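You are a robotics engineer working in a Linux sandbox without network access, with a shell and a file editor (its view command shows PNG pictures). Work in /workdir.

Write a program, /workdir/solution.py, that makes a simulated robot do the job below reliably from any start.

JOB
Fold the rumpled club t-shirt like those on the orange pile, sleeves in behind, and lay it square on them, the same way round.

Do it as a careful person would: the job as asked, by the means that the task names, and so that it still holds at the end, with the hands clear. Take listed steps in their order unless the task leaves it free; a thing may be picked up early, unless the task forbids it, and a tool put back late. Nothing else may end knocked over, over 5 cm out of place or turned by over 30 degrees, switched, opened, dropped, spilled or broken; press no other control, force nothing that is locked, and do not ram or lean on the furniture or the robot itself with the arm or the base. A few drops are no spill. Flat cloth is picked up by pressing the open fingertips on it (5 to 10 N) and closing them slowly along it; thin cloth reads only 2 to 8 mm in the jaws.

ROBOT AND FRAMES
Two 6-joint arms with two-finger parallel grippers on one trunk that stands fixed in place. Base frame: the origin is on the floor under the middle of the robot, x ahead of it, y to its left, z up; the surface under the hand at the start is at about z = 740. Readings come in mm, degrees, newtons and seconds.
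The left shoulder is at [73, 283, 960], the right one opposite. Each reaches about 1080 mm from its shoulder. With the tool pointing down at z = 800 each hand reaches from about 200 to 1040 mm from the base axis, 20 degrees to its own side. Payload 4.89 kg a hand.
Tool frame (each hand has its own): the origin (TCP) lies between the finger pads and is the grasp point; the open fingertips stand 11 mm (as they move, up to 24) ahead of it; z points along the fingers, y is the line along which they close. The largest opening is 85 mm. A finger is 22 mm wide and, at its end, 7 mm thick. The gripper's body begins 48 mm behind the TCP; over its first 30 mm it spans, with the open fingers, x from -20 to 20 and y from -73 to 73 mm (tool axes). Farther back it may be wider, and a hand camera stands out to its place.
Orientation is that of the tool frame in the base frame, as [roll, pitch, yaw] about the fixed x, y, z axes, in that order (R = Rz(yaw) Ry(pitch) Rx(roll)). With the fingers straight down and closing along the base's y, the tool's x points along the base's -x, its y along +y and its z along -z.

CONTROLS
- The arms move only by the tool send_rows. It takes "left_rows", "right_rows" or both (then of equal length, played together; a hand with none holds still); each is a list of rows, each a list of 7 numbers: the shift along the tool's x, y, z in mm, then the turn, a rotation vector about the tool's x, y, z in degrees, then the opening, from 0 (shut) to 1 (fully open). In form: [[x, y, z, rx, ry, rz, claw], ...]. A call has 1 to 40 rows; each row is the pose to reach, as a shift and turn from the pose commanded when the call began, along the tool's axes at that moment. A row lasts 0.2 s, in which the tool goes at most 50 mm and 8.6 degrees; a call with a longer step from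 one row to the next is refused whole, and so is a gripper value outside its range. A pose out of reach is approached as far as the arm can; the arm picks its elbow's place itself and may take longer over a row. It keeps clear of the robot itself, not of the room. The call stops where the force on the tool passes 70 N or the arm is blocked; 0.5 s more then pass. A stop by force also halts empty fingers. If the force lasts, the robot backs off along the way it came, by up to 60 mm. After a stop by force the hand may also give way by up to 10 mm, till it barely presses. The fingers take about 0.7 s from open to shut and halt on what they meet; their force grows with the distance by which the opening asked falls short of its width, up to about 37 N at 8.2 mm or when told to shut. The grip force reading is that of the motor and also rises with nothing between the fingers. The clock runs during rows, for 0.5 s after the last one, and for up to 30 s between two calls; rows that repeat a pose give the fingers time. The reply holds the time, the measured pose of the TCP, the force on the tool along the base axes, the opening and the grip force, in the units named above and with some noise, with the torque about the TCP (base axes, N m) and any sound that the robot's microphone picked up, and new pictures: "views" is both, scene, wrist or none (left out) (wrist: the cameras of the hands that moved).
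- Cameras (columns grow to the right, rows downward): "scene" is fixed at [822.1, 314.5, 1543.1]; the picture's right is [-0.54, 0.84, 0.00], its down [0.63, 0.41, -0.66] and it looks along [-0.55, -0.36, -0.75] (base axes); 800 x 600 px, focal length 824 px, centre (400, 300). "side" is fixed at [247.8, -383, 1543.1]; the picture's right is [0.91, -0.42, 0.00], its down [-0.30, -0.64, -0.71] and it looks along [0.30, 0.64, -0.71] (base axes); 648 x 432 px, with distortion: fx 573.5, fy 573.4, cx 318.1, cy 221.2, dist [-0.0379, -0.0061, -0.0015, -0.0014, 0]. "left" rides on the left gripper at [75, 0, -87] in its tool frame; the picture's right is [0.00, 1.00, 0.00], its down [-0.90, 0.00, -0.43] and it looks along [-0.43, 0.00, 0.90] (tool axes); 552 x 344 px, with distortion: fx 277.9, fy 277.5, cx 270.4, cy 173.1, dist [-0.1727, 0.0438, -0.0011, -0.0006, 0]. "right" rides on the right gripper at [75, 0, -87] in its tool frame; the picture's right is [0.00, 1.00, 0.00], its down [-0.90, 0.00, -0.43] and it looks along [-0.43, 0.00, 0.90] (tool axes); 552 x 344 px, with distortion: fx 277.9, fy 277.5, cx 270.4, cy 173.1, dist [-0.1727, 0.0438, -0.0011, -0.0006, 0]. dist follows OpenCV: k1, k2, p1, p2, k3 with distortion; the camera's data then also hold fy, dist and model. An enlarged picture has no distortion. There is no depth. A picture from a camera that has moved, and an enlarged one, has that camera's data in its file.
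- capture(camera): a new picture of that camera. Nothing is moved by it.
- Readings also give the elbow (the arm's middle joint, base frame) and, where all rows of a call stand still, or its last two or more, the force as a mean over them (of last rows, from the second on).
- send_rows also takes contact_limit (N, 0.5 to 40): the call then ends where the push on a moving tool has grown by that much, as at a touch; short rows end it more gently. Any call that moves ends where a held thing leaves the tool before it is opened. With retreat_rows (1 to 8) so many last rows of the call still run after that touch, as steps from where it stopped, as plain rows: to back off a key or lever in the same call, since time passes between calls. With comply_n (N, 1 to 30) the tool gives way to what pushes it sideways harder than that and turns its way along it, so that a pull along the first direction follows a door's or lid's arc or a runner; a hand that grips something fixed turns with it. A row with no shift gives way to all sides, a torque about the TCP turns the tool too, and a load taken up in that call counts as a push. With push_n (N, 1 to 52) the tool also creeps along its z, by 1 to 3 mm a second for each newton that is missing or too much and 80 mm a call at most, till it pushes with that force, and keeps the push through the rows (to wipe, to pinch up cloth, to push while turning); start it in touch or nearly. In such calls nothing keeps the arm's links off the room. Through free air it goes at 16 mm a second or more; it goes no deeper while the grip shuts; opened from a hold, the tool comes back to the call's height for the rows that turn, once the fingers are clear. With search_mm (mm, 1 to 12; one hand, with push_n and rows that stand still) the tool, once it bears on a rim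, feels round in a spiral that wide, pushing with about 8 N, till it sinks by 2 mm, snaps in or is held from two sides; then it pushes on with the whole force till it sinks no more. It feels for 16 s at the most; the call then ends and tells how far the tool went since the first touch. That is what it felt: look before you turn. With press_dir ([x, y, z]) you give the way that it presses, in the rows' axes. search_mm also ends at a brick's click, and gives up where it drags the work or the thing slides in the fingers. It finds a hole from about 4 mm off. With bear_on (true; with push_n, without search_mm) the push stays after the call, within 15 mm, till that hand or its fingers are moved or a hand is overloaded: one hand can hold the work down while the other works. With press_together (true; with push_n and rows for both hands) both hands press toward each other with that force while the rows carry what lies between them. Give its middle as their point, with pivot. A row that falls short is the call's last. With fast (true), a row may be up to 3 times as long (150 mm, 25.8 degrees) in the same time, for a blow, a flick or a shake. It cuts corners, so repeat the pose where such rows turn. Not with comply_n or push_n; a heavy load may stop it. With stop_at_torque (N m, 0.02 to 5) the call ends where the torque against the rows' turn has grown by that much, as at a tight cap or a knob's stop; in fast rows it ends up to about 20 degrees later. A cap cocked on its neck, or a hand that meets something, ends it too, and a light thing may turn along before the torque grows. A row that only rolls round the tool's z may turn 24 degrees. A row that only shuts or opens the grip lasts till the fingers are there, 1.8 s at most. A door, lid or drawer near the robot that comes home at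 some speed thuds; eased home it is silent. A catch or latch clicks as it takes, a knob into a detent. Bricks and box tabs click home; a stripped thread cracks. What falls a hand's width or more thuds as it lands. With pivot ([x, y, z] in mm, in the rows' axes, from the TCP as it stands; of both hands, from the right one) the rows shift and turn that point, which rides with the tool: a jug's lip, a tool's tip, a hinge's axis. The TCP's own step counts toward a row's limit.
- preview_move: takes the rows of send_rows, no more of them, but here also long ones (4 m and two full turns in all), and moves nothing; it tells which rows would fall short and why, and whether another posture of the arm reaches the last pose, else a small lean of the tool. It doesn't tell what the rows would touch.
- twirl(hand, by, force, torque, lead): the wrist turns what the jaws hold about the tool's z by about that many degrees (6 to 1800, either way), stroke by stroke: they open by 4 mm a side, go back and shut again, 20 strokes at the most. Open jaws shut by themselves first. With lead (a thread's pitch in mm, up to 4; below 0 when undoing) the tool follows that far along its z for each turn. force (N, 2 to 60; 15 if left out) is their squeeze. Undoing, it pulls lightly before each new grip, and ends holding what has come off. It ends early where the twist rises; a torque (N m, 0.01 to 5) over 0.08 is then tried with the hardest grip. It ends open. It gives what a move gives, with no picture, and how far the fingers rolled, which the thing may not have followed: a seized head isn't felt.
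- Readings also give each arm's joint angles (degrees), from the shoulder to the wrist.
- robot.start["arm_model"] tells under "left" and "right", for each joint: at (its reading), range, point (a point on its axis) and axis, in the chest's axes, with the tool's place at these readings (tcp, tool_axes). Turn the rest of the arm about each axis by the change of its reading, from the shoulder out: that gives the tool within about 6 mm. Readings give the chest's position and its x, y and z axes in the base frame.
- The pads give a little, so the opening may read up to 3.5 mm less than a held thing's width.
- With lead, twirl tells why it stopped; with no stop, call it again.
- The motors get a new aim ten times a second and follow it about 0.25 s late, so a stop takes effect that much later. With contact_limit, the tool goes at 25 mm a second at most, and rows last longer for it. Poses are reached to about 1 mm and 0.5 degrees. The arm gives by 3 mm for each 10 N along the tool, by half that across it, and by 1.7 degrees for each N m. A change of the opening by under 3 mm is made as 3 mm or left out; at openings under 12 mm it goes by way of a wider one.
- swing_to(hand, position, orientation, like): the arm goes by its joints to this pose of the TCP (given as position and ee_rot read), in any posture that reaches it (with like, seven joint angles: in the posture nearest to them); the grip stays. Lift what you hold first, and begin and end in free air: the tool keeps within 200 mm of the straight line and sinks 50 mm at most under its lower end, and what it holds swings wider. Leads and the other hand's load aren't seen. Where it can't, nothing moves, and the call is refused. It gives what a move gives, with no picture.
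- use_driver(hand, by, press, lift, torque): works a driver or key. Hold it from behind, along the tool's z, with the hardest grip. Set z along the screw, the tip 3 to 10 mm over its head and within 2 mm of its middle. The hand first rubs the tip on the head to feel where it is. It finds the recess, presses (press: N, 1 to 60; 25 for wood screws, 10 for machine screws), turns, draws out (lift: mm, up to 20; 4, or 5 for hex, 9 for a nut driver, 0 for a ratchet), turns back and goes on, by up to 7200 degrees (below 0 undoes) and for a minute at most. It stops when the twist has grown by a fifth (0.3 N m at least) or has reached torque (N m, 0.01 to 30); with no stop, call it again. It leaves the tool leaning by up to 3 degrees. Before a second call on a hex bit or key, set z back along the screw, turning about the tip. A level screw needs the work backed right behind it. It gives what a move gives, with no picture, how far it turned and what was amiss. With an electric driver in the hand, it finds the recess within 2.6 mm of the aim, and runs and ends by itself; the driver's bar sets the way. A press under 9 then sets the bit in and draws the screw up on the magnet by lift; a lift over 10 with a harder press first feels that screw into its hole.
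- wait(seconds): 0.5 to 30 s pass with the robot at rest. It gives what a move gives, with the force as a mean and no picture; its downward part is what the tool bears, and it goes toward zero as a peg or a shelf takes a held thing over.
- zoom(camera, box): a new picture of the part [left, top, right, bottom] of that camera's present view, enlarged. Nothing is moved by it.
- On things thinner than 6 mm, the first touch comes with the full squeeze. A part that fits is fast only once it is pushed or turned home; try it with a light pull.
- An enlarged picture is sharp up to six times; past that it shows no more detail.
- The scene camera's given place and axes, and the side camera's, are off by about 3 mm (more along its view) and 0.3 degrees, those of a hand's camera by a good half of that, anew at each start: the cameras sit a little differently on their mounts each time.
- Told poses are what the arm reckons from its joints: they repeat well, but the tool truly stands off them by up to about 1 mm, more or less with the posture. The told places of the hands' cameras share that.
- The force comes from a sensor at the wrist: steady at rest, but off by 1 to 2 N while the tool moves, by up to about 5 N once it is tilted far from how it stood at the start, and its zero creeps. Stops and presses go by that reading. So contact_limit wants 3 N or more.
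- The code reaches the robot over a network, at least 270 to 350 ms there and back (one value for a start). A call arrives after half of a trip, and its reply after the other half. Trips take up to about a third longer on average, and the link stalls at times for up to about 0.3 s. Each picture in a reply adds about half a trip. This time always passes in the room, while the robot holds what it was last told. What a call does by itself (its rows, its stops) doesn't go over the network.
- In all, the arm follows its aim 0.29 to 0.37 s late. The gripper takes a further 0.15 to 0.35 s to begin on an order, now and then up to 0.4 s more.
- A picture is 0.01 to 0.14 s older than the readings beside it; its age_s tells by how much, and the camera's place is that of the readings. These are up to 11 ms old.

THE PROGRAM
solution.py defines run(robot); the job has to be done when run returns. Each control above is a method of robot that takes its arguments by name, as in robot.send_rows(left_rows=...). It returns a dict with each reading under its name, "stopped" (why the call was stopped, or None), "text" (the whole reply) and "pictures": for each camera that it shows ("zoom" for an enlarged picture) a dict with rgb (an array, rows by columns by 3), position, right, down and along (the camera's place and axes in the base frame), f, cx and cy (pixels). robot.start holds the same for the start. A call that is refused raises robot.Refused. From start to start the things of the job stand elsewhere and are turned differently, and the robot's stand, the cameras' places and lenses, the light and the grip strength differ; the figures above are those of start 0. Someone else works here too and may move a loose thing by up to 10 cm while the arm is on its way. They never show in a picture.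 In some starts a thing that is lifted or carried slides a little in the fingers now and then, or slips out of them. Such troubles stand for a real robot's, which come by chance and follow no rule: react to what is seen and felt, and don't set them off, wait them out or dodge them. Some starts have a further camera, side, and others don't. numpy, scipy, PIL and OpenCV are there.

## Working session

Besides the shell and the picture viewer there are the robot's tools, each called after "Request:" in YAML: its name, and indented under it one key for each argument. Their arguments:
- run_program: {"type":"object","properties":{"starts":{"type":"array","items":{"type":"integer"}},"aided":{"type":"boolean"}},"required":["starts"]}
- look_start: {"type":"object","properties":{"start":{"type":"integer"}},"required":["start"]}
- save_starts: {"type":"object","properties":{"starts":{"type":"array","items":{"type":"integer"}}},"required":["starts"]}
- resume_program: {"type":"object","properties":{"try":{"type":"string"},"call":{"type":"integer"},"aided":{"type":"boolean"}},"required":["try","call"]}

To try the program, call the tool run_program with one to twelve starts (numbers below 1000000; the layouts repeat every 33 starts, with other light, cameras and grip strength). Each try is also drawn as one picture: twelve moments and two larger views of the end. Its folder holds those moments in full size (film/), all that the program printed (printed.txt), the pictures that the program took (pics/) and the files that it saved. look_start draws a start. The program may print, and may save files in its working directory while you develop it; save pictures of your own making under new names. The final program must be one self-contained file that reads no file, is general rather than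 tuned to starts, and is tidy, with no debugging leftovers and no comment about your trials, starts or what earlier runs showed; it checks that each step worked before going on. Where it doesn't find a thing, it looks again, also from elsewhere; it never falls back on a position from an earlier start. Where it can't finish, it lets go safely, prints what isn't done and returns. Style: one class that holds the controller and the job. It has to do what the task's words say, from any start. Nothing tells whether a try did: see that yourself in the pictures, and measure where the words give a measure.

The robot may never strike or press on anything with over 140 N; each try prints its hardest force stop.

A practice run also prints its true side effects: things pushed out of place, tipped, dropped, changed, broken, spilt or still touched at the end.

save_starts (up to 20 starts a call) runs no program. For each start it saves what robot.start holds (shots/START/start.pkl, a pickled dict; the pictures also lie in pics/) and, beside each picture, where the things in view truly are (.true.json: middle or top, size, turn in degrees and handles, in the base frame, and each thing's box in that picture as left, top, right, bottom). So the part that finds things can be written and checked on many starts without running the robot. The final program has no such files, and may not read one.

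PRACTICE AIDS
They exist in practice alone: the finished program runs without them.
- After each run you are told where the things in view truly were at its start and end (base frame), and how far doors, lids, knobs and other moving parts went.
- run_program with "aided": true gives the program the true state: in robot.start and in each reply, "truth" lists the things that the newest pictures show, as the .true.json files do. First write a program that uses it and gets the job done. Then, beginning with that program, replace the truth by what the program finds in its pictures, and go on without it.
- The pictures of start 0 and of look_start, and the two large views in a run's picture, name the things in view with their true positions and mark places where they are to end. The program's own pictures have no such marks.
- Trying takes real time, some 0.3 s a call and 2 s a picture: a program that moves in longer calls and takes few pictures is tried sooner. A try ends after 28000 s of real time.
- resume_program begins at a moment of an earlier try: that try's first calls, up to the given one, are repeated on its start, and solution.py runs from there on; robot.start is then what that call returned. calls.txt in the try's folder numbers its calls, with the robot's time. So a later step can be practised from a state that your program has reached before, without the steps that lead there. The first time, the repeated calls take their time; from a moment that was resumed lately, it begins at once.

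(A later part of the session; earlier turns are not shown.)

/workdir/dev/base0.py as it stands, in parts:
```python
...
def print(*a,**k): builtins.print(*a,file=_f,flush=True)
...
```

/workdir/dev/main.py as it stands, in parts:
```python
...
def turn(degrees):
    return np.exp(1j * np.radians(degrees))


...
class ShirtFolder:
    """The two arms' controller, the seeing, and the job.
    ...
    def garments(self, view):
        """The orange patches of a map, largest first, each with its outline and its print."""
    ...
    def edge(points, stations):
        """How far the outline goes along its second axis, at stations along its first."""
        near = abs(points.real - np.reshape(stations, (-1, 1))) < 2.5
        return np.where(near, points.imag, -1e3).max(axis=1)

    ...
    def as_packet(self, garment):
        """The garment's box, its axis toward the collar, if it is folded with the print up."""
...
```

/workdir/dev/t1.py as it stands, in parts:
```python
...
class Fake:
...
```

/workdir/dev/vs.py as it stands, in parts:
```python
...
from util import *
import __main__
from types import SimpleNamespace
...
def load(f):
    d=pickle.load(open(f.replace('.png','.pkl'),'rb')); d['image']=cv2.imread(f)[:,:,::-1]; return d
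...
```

View /workdir/pics/b.png

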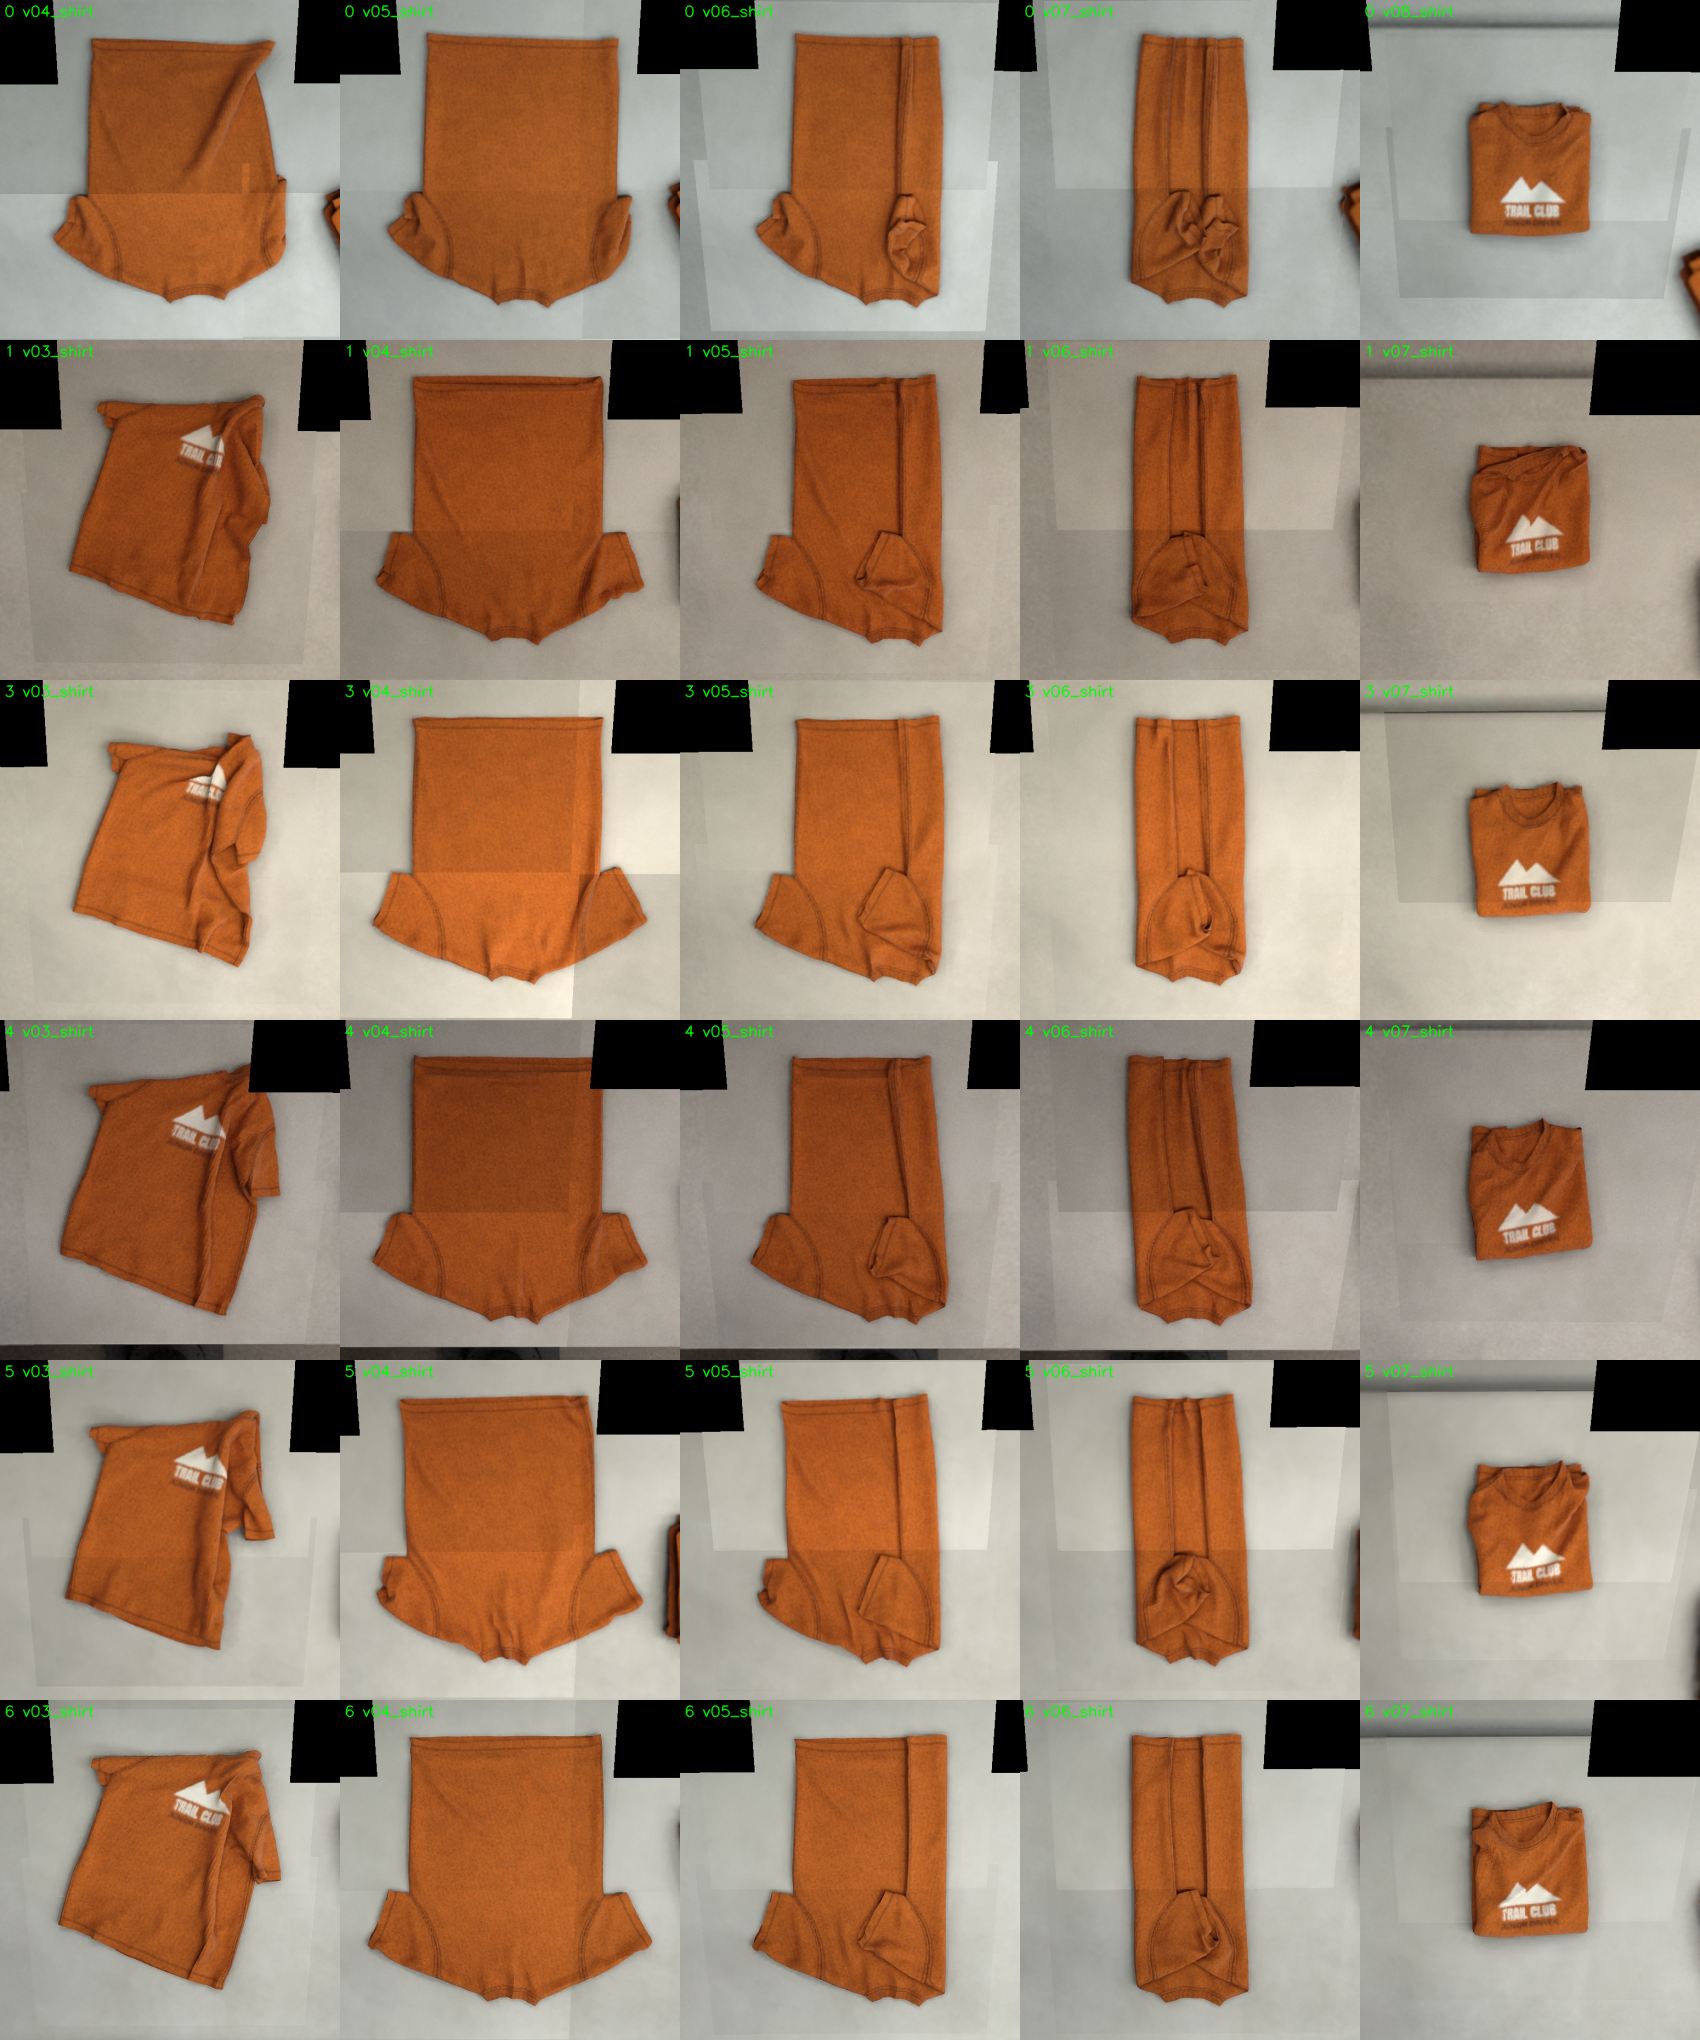

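View /workdir/pics/a.png

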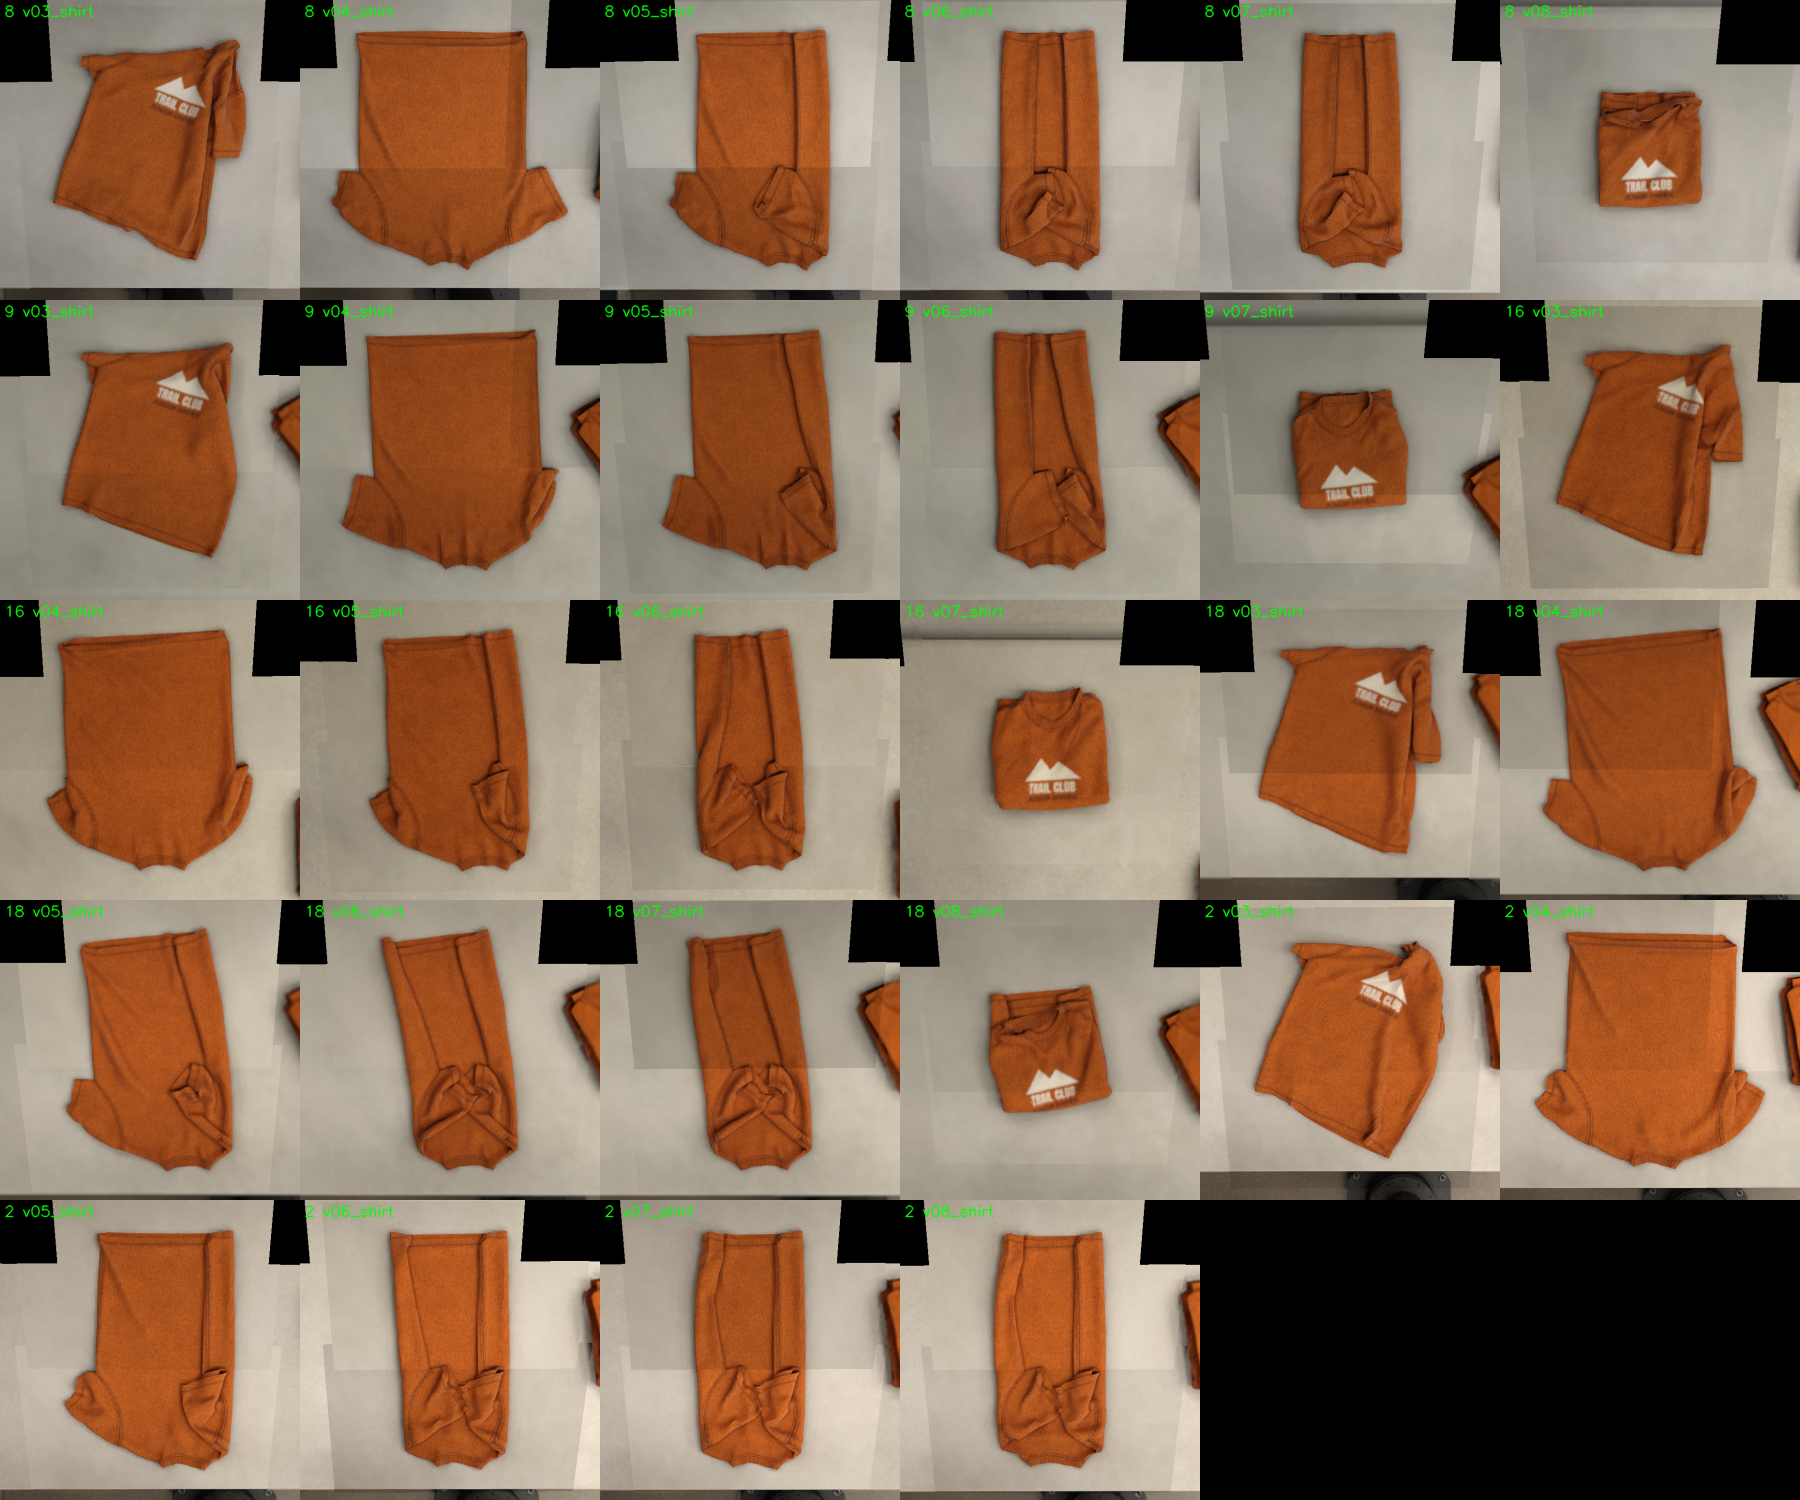

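```bash
cd /workdir/dev; python3 vs.py 009 0,1,3,4,5,6,8,9 pile 4 400 180; python3 - <<'EOF'
from vs import *
for k in (0,1,3,4,5,6,8,9,16,18):
    f=glob.glob(f'../runs/009_start{k}/v*_end.png')[0]; d=load(f); p=d['pile']
    t=[t for t in d['truth'] if t['name']=='orange t-shirt'][0]; pl=[t for t in d['truth'] if t['name']!='orange t-shirt']
    c=complex(*pl[0]['centre'][:2]); a=np.exp(1j*np.radians(pl[0]['yaw']+90))
    loc=lambda q:(lambda w:(round(w.real),round(w.imag)))((complex(*q[:2])-c)/a)
    print(k,'corners',[loc(q) for q in t['corners']],'top',t['top_z'],'neck',loc(t['neck']),'own',[loc(q) for q in t['own_corners']],'| seen pile',loc([p.middle.real,p.middle.imag]),round(np.degrees(np.angle(p.axis/a)),1),round(p.length),round(p.width),round(d['top']),round(p.sticks_out))
print(t)
EOF
```

```text
0 corners [(-98, 101), (-101, -106), (117, -113), (132, 97)] top 815.0 neck (114, -17) own [(139, 45), (135, -46), (-19, -68), (56, 10)] | seen pile (1, -3) -0.5 230 204 775 1
1 corners [(-105, 92), (-99, -100), (109, -116), (114, 86)] top 816.0 neck (120, -8) own [(112, 24), (78, -48), (55, 7), (19, 12)] | seen pile (-2, -4) -0.0 228 203 779 1
3 corners [(-105, -98), (113, -104), (131, 87), (-101, 102)] top 817.0 neck (119, -13) own [(123, 20), (117, -35), (45, 17), (50, -6)] | seen pile (-1, -1) -0.2 228 202 776 1
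4 corners [(-106, 105), (-92, -104), (102, -124), (134, 104)] top 815.0 neck (113, 20) own [(140, 53), (122, -79), (77, -11), (28, -11)] | seen pile (0, 0) -0.7 230 204 771 1
5 corners [(-86, -101), (143, -102), (135, 113), (-91, 102)] top 817.0 neck (125, 17) own [(142, 66), (135, -98), (107, -70), (-2, 26)] | seen pile (4, 1) -0.6 229 203 775 2
6 corners [(-102, 104), (-106, -96), (117, -103), (128, 94)] top 814.0 neck (117, 13) own [(127, 30), (112, -41), (62, 17), (20, -1)] | seen pile (-4, -2) -0.5 228 203 777 1
8 corners [(-94, -104), (134, -94), (135, 102), (-100, 103)] top 812.0 neck (126, -4) own [(135, 34), (132, -29), (49, 26), (20, 15)] | seen pile (1, -2) -0.2 232 206 772 1
9 corners [(-92, 117), (-103, -94), (134, -98), (141, 111)] top 818.0 neck (119, 11) own [(139, 54), (133, -34), (50, -17), (44, 15)] | seen pile (0, 2) -0.7 229 203 779 1
16 corners [(-106, -110), (121, -117), (133, 94), (-88, 111)] top 820.0 neck (119, -17) own [(127, 27), (128, -71), (-7, -30), (11, 13)] | seen pile (0, 0) -0.6 231 205 775 1
18 corners [(-103, 105), (-109, -119), (121, -116), (142, 111)] top 825.0 neck (106, 12) own [(146, 100), (122, -102), (36, -44), (-13, 28)] | seen pile (-2, -4) -0.3 227 201 781 2
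{'name': 'orange t-shirt', 'centre': [700.0, 21.0, 791.0], 'corners': [[567.0, 83.0, 792.0], [653.0, -124.0, 799.0], [862.0, -28.0, 769.0], [789.0, 188.0, 773.0]], 'top_z': 825.0, 'own_corners': [[797.0, 180.0, 777.0], [857.0, -14.0, 774.0], [755.0, 4.0, 791.0], [681.0, 49.0, 792.0]], 'lies_open': 0.34, 'neck': [796.0, 83.0, 789.0]}
```

View /workdir/pics/a.png

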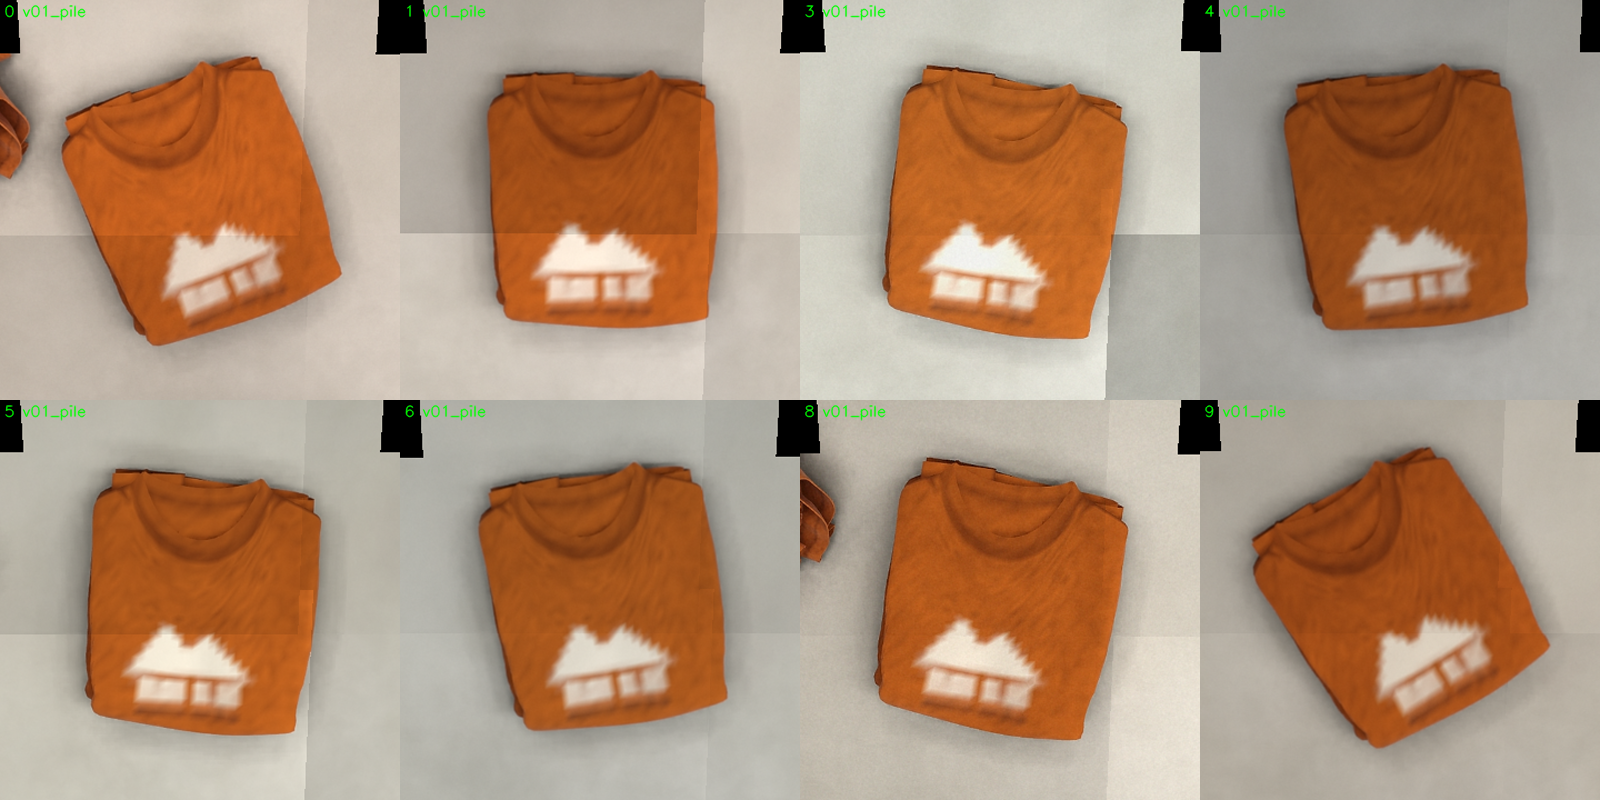

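```bash
cd /workdir/dev; cat > meas.py <<'EOF'
import sys
from vs import *
from t1 import Fake
from main import *
F=ShirtFolder(Fake())
def view(d):
    v=SimpleNamespace(corner=d['corner'],image=np.ascontiguousarray(d['image']),eye=d['eye'],seen=np.unpackbits(d['seen'])[:d['shape'][0]*d['shape'][1]].reshape(d['shape'])>0)
    red,green,blue=cv2.split(cv2.GaussianBlur(v.image.astype(np.float32),(0,0),1))
    v.orange=(blue<0.45*red)&(green<0.72*red)&(red>30)
    return v
def centre_garment(d):
    v=view(d); c=d['corner']+d['shape'][0]/2*(1+1j)
    return min(F.garments(v),key=lambda g:abs(g.middle-c))
def prof(l,st): return ' '.join(f'{a:.0f}/{b:.0f}' for a,b in zip(F.edge(l,st),F.edge(l.conj(),st)))
if __name__=='__main__':
  run=sys.argv[1]
  for k in sys.argv[2].split(','):
    fs=sorted(glob.glob(f'../runs/{run}_start{k}/v*.png'))
    if 'end' not in fs[-1]: continue
    d=load(fs[-3]); g=centre_garment(d); fr=d['frame']
    print(k,'strip ',prof((g.outline-fr.origin)/fr.axis,[20,120,240,340,400,435]), 'top',[t['top_z'] for t in d['truth'] if 'top_z' in t])
    d=load(fs[-2]); g=centre_garment(d); b=F.as_packet(g)
    print('   packet',prof((g.outline-b.middle)/b.axis,[-90,-40,0,40,70,90]),'L',round(b.length),'top',[t['top_z'] for t in d['truth'] if 'top_z' in t])
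    d=load(fs[-1]); g=centre_garment(d); pl=[t for t in d['truth'] if t['name']!='orange t-shirt'][0]
    e=complex(*d['eye'][:2]); o=e+(g.outline-e)*(d['eye'][2]-793)/(d['eye'][2]-d['top'])
    l=(o-complex(*pl['centre'][:2]))/turn(pl['yaw']+90)
    print('   end   ',prof(l,[-90,-40,0,40,70,90]),'x',round(l.real.min()),round(l.real.max()),'y',round(l.imag.min()),round(l.imag.max()),'top',[t['top_z'] for t in d['truth'] if 'top_z' in t])
EOF
python3 meas.py 009 0,1,3,4,5,6,8,9,16,18; for k in 1 8 2 3; do echo == $k; grep -A12 "EVENT fold_in_half" ../runs/009_start$k/log.txt | grep -v "pile\|LOOK" | cut -c1-220 | head -24; done
```

```text
0 strip  85/100 96/106 99/107 102/104 105/106 105/107 top [771.0]
   packet 108/107 106/106 107/107 108/108 110/107 109/109 L 238 top [780.0]
   end    97/107 98/112 105/116 112/120 119/122 118/123 x -111 136 y -124 119 top [815.0]
1 strip  87/97 95/102 99/101 101/102 107/104 107/105 top [769.0]
   packet 101/105 103/105 111/107 109/106 98/104 96/104 L 229 top [793.0]
   end    95/105 103/114 111/120 112/125 110/128 104/128 x -114 127 y -128 112 top [816.0]
3 strip  90/100 99/100 100/97 100/92 104/94 101/95 top [776.0]
   packet 105/103 103/104 106/107 106/108 107/106 105/101 L 235 top [783.0]
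   end    105/100 106/106 110/111 115/116 116/116 116/114 x -112 130 y -117 116 top [817.0]
4 strip  87/98 94/103 103/103 107/100 111/100 109/99 top [770.0]
   packet 105/108 107/107 110/105 105/104 100/103 97/103 L 240 top [783.0]
   end    105/99 112/109 121/115 125/120 126/125 107/127 x -111 136 y -127 126 top [815.0]
5 strip  91/93 100/98 103/98 104/98 105/98 104/100 top [777.0]
   packet 101/105 101/103 109/103 110/104 104/110 93/111 L 237 top [790.0]
   end    100/86 115/107 129/120 136/127 135/132 135/132 x -108 144 y -133 137 top [817.0]
6 strip  99/99 100/98 104/96 109/92 113/92 114/89 top [770.0]
   packet 105/104 105/105 104/105 103/103 103/102 101/101 L 234 top [784.0]
   end    103/100 105/108 112/112 116/116 116/118 109/119 x -116 126 y -119 116 top [814.0]
8 strip  92/98 99/101 104/101 106/102 106/103 109/100 top [773.0]
   packet 105/106 105/105 107/106 106/107 102/100 101/106 L 235 top [790.0]
   end    102/103 105/109 113/111 118/116 120/117 118/117 x -112 136 y -117 120 top [812.0]
9 strip  99/91 106/95 112/97 118/95 122/100 121/103 top [772.0]
   packet 113/107 113/115 115/120 113/110 110/106 95/100 L 242 top [784.0]
   end    118/94 126/111 132/117 138/120 142/120 140/106 x -112 137 y -120 143 top [818.0]
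16 strip  97/99 106/102 113/103 112/108 113/107 106/103 top [772.0]
   packet 117/119 117/117 120/118 116/115 112/113 105/111 L 244 top [784.0]
   end    108/115 117/121 120/125 121/131 120/134 118/133 x -112 134 y -134 121 top [820.0]
18 strip  93/105 104/110 110/105 113/100 110/104 107/96 top [774.0]
   packet 109/116 116/116 121/113 112/112 107/111 102/109 L 248 top [789.0]
   end    108/120 119/131 125/136 126/138 116/130 118/119 x -118 138 y -139 126 top [825.0]
== 1
[102 150] EVENT fold_in_half
[103 158]   play 12   | l [345, 135, 901, -89, -3, 0] w42.5 g0 F[0, 0, 0] | r [334, -43, 897, 91, -3, 0] w42.5 g0 F[0, -1, 0]
[104 161]   play 6   | l [349, 135, 741, -90, -3, 0] w43.3 g1 F[-1, 0, 6] | r [335, -41, 741, 91, -3, 0] w42.9 g0 F[-1, -1, 5]
[105 164]   play 9 {'push_n': 6}  | l [369, 135, 744, -90, -3, 0] w2.0 g29 F[-3, 0, 7] | r [354, -41, 744, 91, -3, 0] w4.3 g9 F[-3, 0, 8]
[106 167]   play 2   | r [353, -41, 746, 91, -3, 0] w3.1 g29 F[-1, 0, 2]
[107 171]   play 18   | l [749, 142, 761, -90, 10, 0] w1.6 g29 F[-1, 1, 0] | r [770, -35, 760, 91, 10, 0] w3.1 g29 F[0, 0, 2]
[108 173]   play 4   | l [750, 142, 764, -90, 10, 0] w31.6 g0 F[-1, 1, 0] | r [770, -35, 762, 91, 10, 0] w32.0 g0 F[0, 0, 1]
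[109 175]   play 5   | l [785, 142, 900, -90, 0, 0] w31.6 g0 F[0, 0, 0] | r [806, -35, 900, 91, 0, 0] w32.0 g0 F[0, 0, 0]
[110 179]   play 12   | l [632, 165, 1265, 0, 7, 0] w85.0 g0 F[-1, 1, 0] | r [502, -379, 1129, 0, 14, 0] w85.0 g0 F[0, 0, 1]
[118 179]   body None packet namespace(middle=np.complex128(683.1064976942843+48.04477247814198j), axis=np.complex128(0.9998960420012909+0.014418917787136928j), length=np.float64(228.9096331975319), width=np.float64(209.
[118 179] EVENT stack
== 8
[102 161] EVENT fold_in_half
[103 169]   play 12   | l [340, 200, 901, -90, -3, 0] w42.1 g0 F[0, 0, 0] | r [332, 23, 899, 90, -3, 0] w42.1 g0 F[0, 0, 0]
[104 171]   play 6   | l [343, 198, 741, -90, -3, 0] w42.4 g1 F[0, 1, 7] | r [334, 24, 741, 90, -3, 0] w42.4 g1 F[0, 0, 6]
[105 174]   play 9 {'push_n': 6}  | l [362, 199, 744, -89, -3, 0] w1.6 g1 F[-2, 0, 7] | r [354, 25, 745, 90, -3, 0] w3.1 g9 F[-3, 0, 6]
[106 177]   play 2   | l [362, 199, 745, -89, -3, 0] w0.0 g25 F[0, 0, 2] | r [353, 24, 746, 90, -3, 0] w2.1 g31 F[-1, 0, 2]
[106 177] EVENT TROUBLE the left hand holds no cloth
[107 179]   play 4   | l [363, 198, 745, -89, -3, 0] w45.5 g0 F[0, 0, 0] | r [354, 24, 746, 90, -3, 0] w44.7 g0 F[-1, 0, 0]
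[108 181]   play 4   | l [363, 199, 900, -90, 0, 0] w45.5 g0 F[0, 0, 0] | r [355, 24, 900, 90, 0, 0] w44.7 g0 F[0, 0, -1]
[109 184]   play 12   | l [579, 121, 1266, 0, 13, 0] w85.3 g0 F[0, -1, 0] | r [561, -319, 1130, 0, 14, 0] w85.3 g0 F[0, 1, 0]
[118 184]   body None packet None
[118 184] EVENT fold_in_half
[119 192]   play 12   | l [346, 203, 900, -90, -3, 0] w42.4 g0 F[0, 0, 0] | r [341, 26, 900, 90, -3, 0] w42.4 g0 F[0, 0, 0]
[120 195]   play 6   | l [348, 202, 741, -90, -3, 0] w42.9 g1 F[0, 1, 6] | r [343, 27, 741, 90, -4, 0] w42.4 g1 F[-1, -1, 6]
[121 198]   play 9 {'push_n': 6}  | l [367, 202, 744, -90, -3, 0] w2.9 g6 F[-3, 0, 7] | r [363, 27, 744, 90, -3, 0] w3.6 g7 F[-3, 0, 8]
[122 201]   play 2   | l [367, 201, 746, -90, -3, 0] w1.6 g31 F[0, 0, 3] | r [363, 27, 745, 90, -3, 0] w2.3 g31 F[-1, -1, 2]
[123 205]   play 18   | l [757, 202, 757, -90, 10, 0] w1.6 g31 F[0, -1, 1] | r [762, 26, 758, 90, 10, 0] w2.3 g30 F[0, 0, 1]
[124 207]   play 4   | l [756, 202, 760, -90, 10, 0] w31.7 g0 F[0, -1, 0] | r [761, 26, 761, 90, 10, 0] w31.7 g0 F[0, 0, 0]
[125 209]   play 5   | l [791, 202, 900, -90, 0, 0] w31.7 g0 F[0, 0, 0] | r [796, 25, 900, 90, 0, 0] w31.7 g0 F[0, 0, -1]
[126 212]   play 12   | l [640, 197, 1265, 0, 8, 0] w85.3 g0 F[0, -1, 0] | r [559, -319, 1131, 0, 14, 0] w85.3 g0 F[1, 0, -1]
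[135 212]   body None packet namespace(middle=np.complex128(677.4044639436723+111.34795090440326j), axis=np.complex128(0.9999493358511662+0.010066068289605353j), length=np.float64(235.4978437730474), width=np.float64(211
[135 212] EVENT stack
== 2
[118 166] EVENT fold_in_half
[119 173]   play 12   | l [436, 316, 900, -90, -3, 0] w42.0 g0 F[1, 1, 0] | r [433, 140, 899, 91, -3, 0] w42.0 g0 F[0, -1, 0]
[120 175]   play 6   | l [437, 316, 741, -90, -3, 0] w42.4 g0 F[0, 2, 6] | r [433, 140, 741, 91, -3, 0] w42.0 g1 F[0, -1, 4]
[121 179]   play 9 {'push_n': 6}  | l [457, 316, 744, -90, -3, 0] w1.6 g5 F[-1, 0, 5] | r [453, 141, 744, 91, -3, 0] w4.4 g9 F[-2, 0, 6]
[122 186]   play 2   | l [456, 316, 745, -90, -3, 0] w0.0 g29 F[0, 0, 2] | r [453, 141, 745, 91, -3, 0] w4.4 g9 F[0, 0, 2]
[122 186] EVENT TROUBLE the left hand holds no cloth
[123 188]   play 4   | l [457, 317, 745, -90, -3, 0] w45.2 g0 F[0, 0, 0] | r [454, 140, 745, 91, -3, 0] w44.4 g0 F[0, 0, 0]
[124 190]   play 4   | l [458, 316, 900, -89, 0, 0] w45.2 g0 F[0, 0, 0] | r [453, 140, 900, 91, 0, 0] w44.4 g0 F[0, 0, 0]
[125 194]   play 12   | l [647, 264, 1265, 0, 11, 0] w85.2 g0 F[0, 0, 0] | r [710, -157, 1131, 0, 14, 0] w85.2 g0 F[-1, 0, -1]
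[134 194]   body None packet None
[134 194] EVENT fold_in_half
[135 201]   play 12   | l [447, 318, 899, -89, -3, 0] w42.0 g0 F[0, 0, 0] | r [444, 141, 899, 91, -3, 0] w42.4 g0 F[0, 0, 0]
[136 203]   play 6   | l [449, 317, 741, -90, -3, 0] w42.4 g0 F[0, 0, 5] | r [445, 141, 741, 90, -3, 0] w42.4 g0 F[0, -1, 5]
[137 206]   play 9 {'push_n': 6}  | l [469, 317, 744, -90, -3, 0] w1.2 g0 F[-2, 0, 6] | r [464, 141, 745, 90, -3, 0] w3.6 g36 F[-2, 0, 7]
[138 209]   play 2   | l [468, 317, 745, -90, -3, 0] w0.0 g29 F[0, 0, 1]
[138 209] EVENT TROUBLE the left hand holds no cloth
[139 211]   play 4   | l [469, 317, 745, -90, -3, 0] w44.8 g0 F[0, 0, 0] | r [464, 141, 745, 90, -3, 0] w45.2 g0 F[0, 0, 0]
[140 213]   play 4   | l [470, 317, 900, -90, 0, 0] w44.8 g0 F[0, 0, 0] | r [464, 141, 901, 90, 0, 0] w45.2 g0 F[1, 0, 0]
[141 216]   play 12   | l [649, 264, 1264, 0, 10, 0] w85.2 g0 F[0, 0, 0] | r [710, -158, 1128, 0, 14, 0] w85.2 g0 F[-1, 0, 0]
[150 216]   body None packet None
== 3
[102 148] EVENT fold_in_half
[103 156]   play 12   | l [331, 146, 900, -90, -3, 0] w42.0 g0 F[-1, -1, 1] | r [322, -34, 898, 91, -3, 0] w42.4 g0 F[0, 0, 0]
[104 158]   play 6   | l [332, 144, 740, -89, -3, 0] w42.4 g1 F[-1, 0, 7] | r [325, -31, 741, 91, -3, 0] w42.8 g1 F[0, -2, 7]
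[105 161]   play 9 {'push_n': 6}  | l [352, 144, 744, -89, -3, 0] w2.8 g26 F[-3, 0, 7] | r [345, -31, 744, 91, -3, 0] w3.6 g25 F[-2, 0, 4]
[106 166]   play 18   | l [741, 150, 761, -89, 10, 0] w2.8 g26 F[0, -1, 0] | r [752, -27, 761, 91, 10, 0] w3.6 g26 F[-1, 1, 1]
[107 168]   play 4   | l [741, 150, 763, -89, 10, 0] w32.0 g0 F[0, 0, 0] | r [752, -27, 763, 91, 10, 0] w31.6 g0 F[0, 1, 0]
[108 170]   play 5   | l [776, 150, 900, -89, 0, 0] w32.0 g0 F[0, 0, 0] | r [787, -27, 900, 91, 0, 0] w31.6 g0 F[0, 0, 0]
[109 173]   play 13   | l [632, 159, 1265, 0, 7, 1] w85.2 g0 F[0, 0, -1] | r [464, -426, 1128, 0, 14, 0] w85.2 g0 F[0, 1, 0]
[118 173]   body None packet namespace(middle=np.complex128(671.0745372890598+60.531859773073116j), axis=np.complex128(0.9977409248219276+0.06717921505558197j), length=np.float64(235.07338499839864), width=np.float64(211
[118 173] EVENT stack
[119 181]   play 13   | l [551, 140, 898, -86, -3, -1] w52.4 g0 F[-1, -1, 0] | r [562, -34, 896, 94, -3, 0] w52.4 g0 F[0, 0, 1]
```

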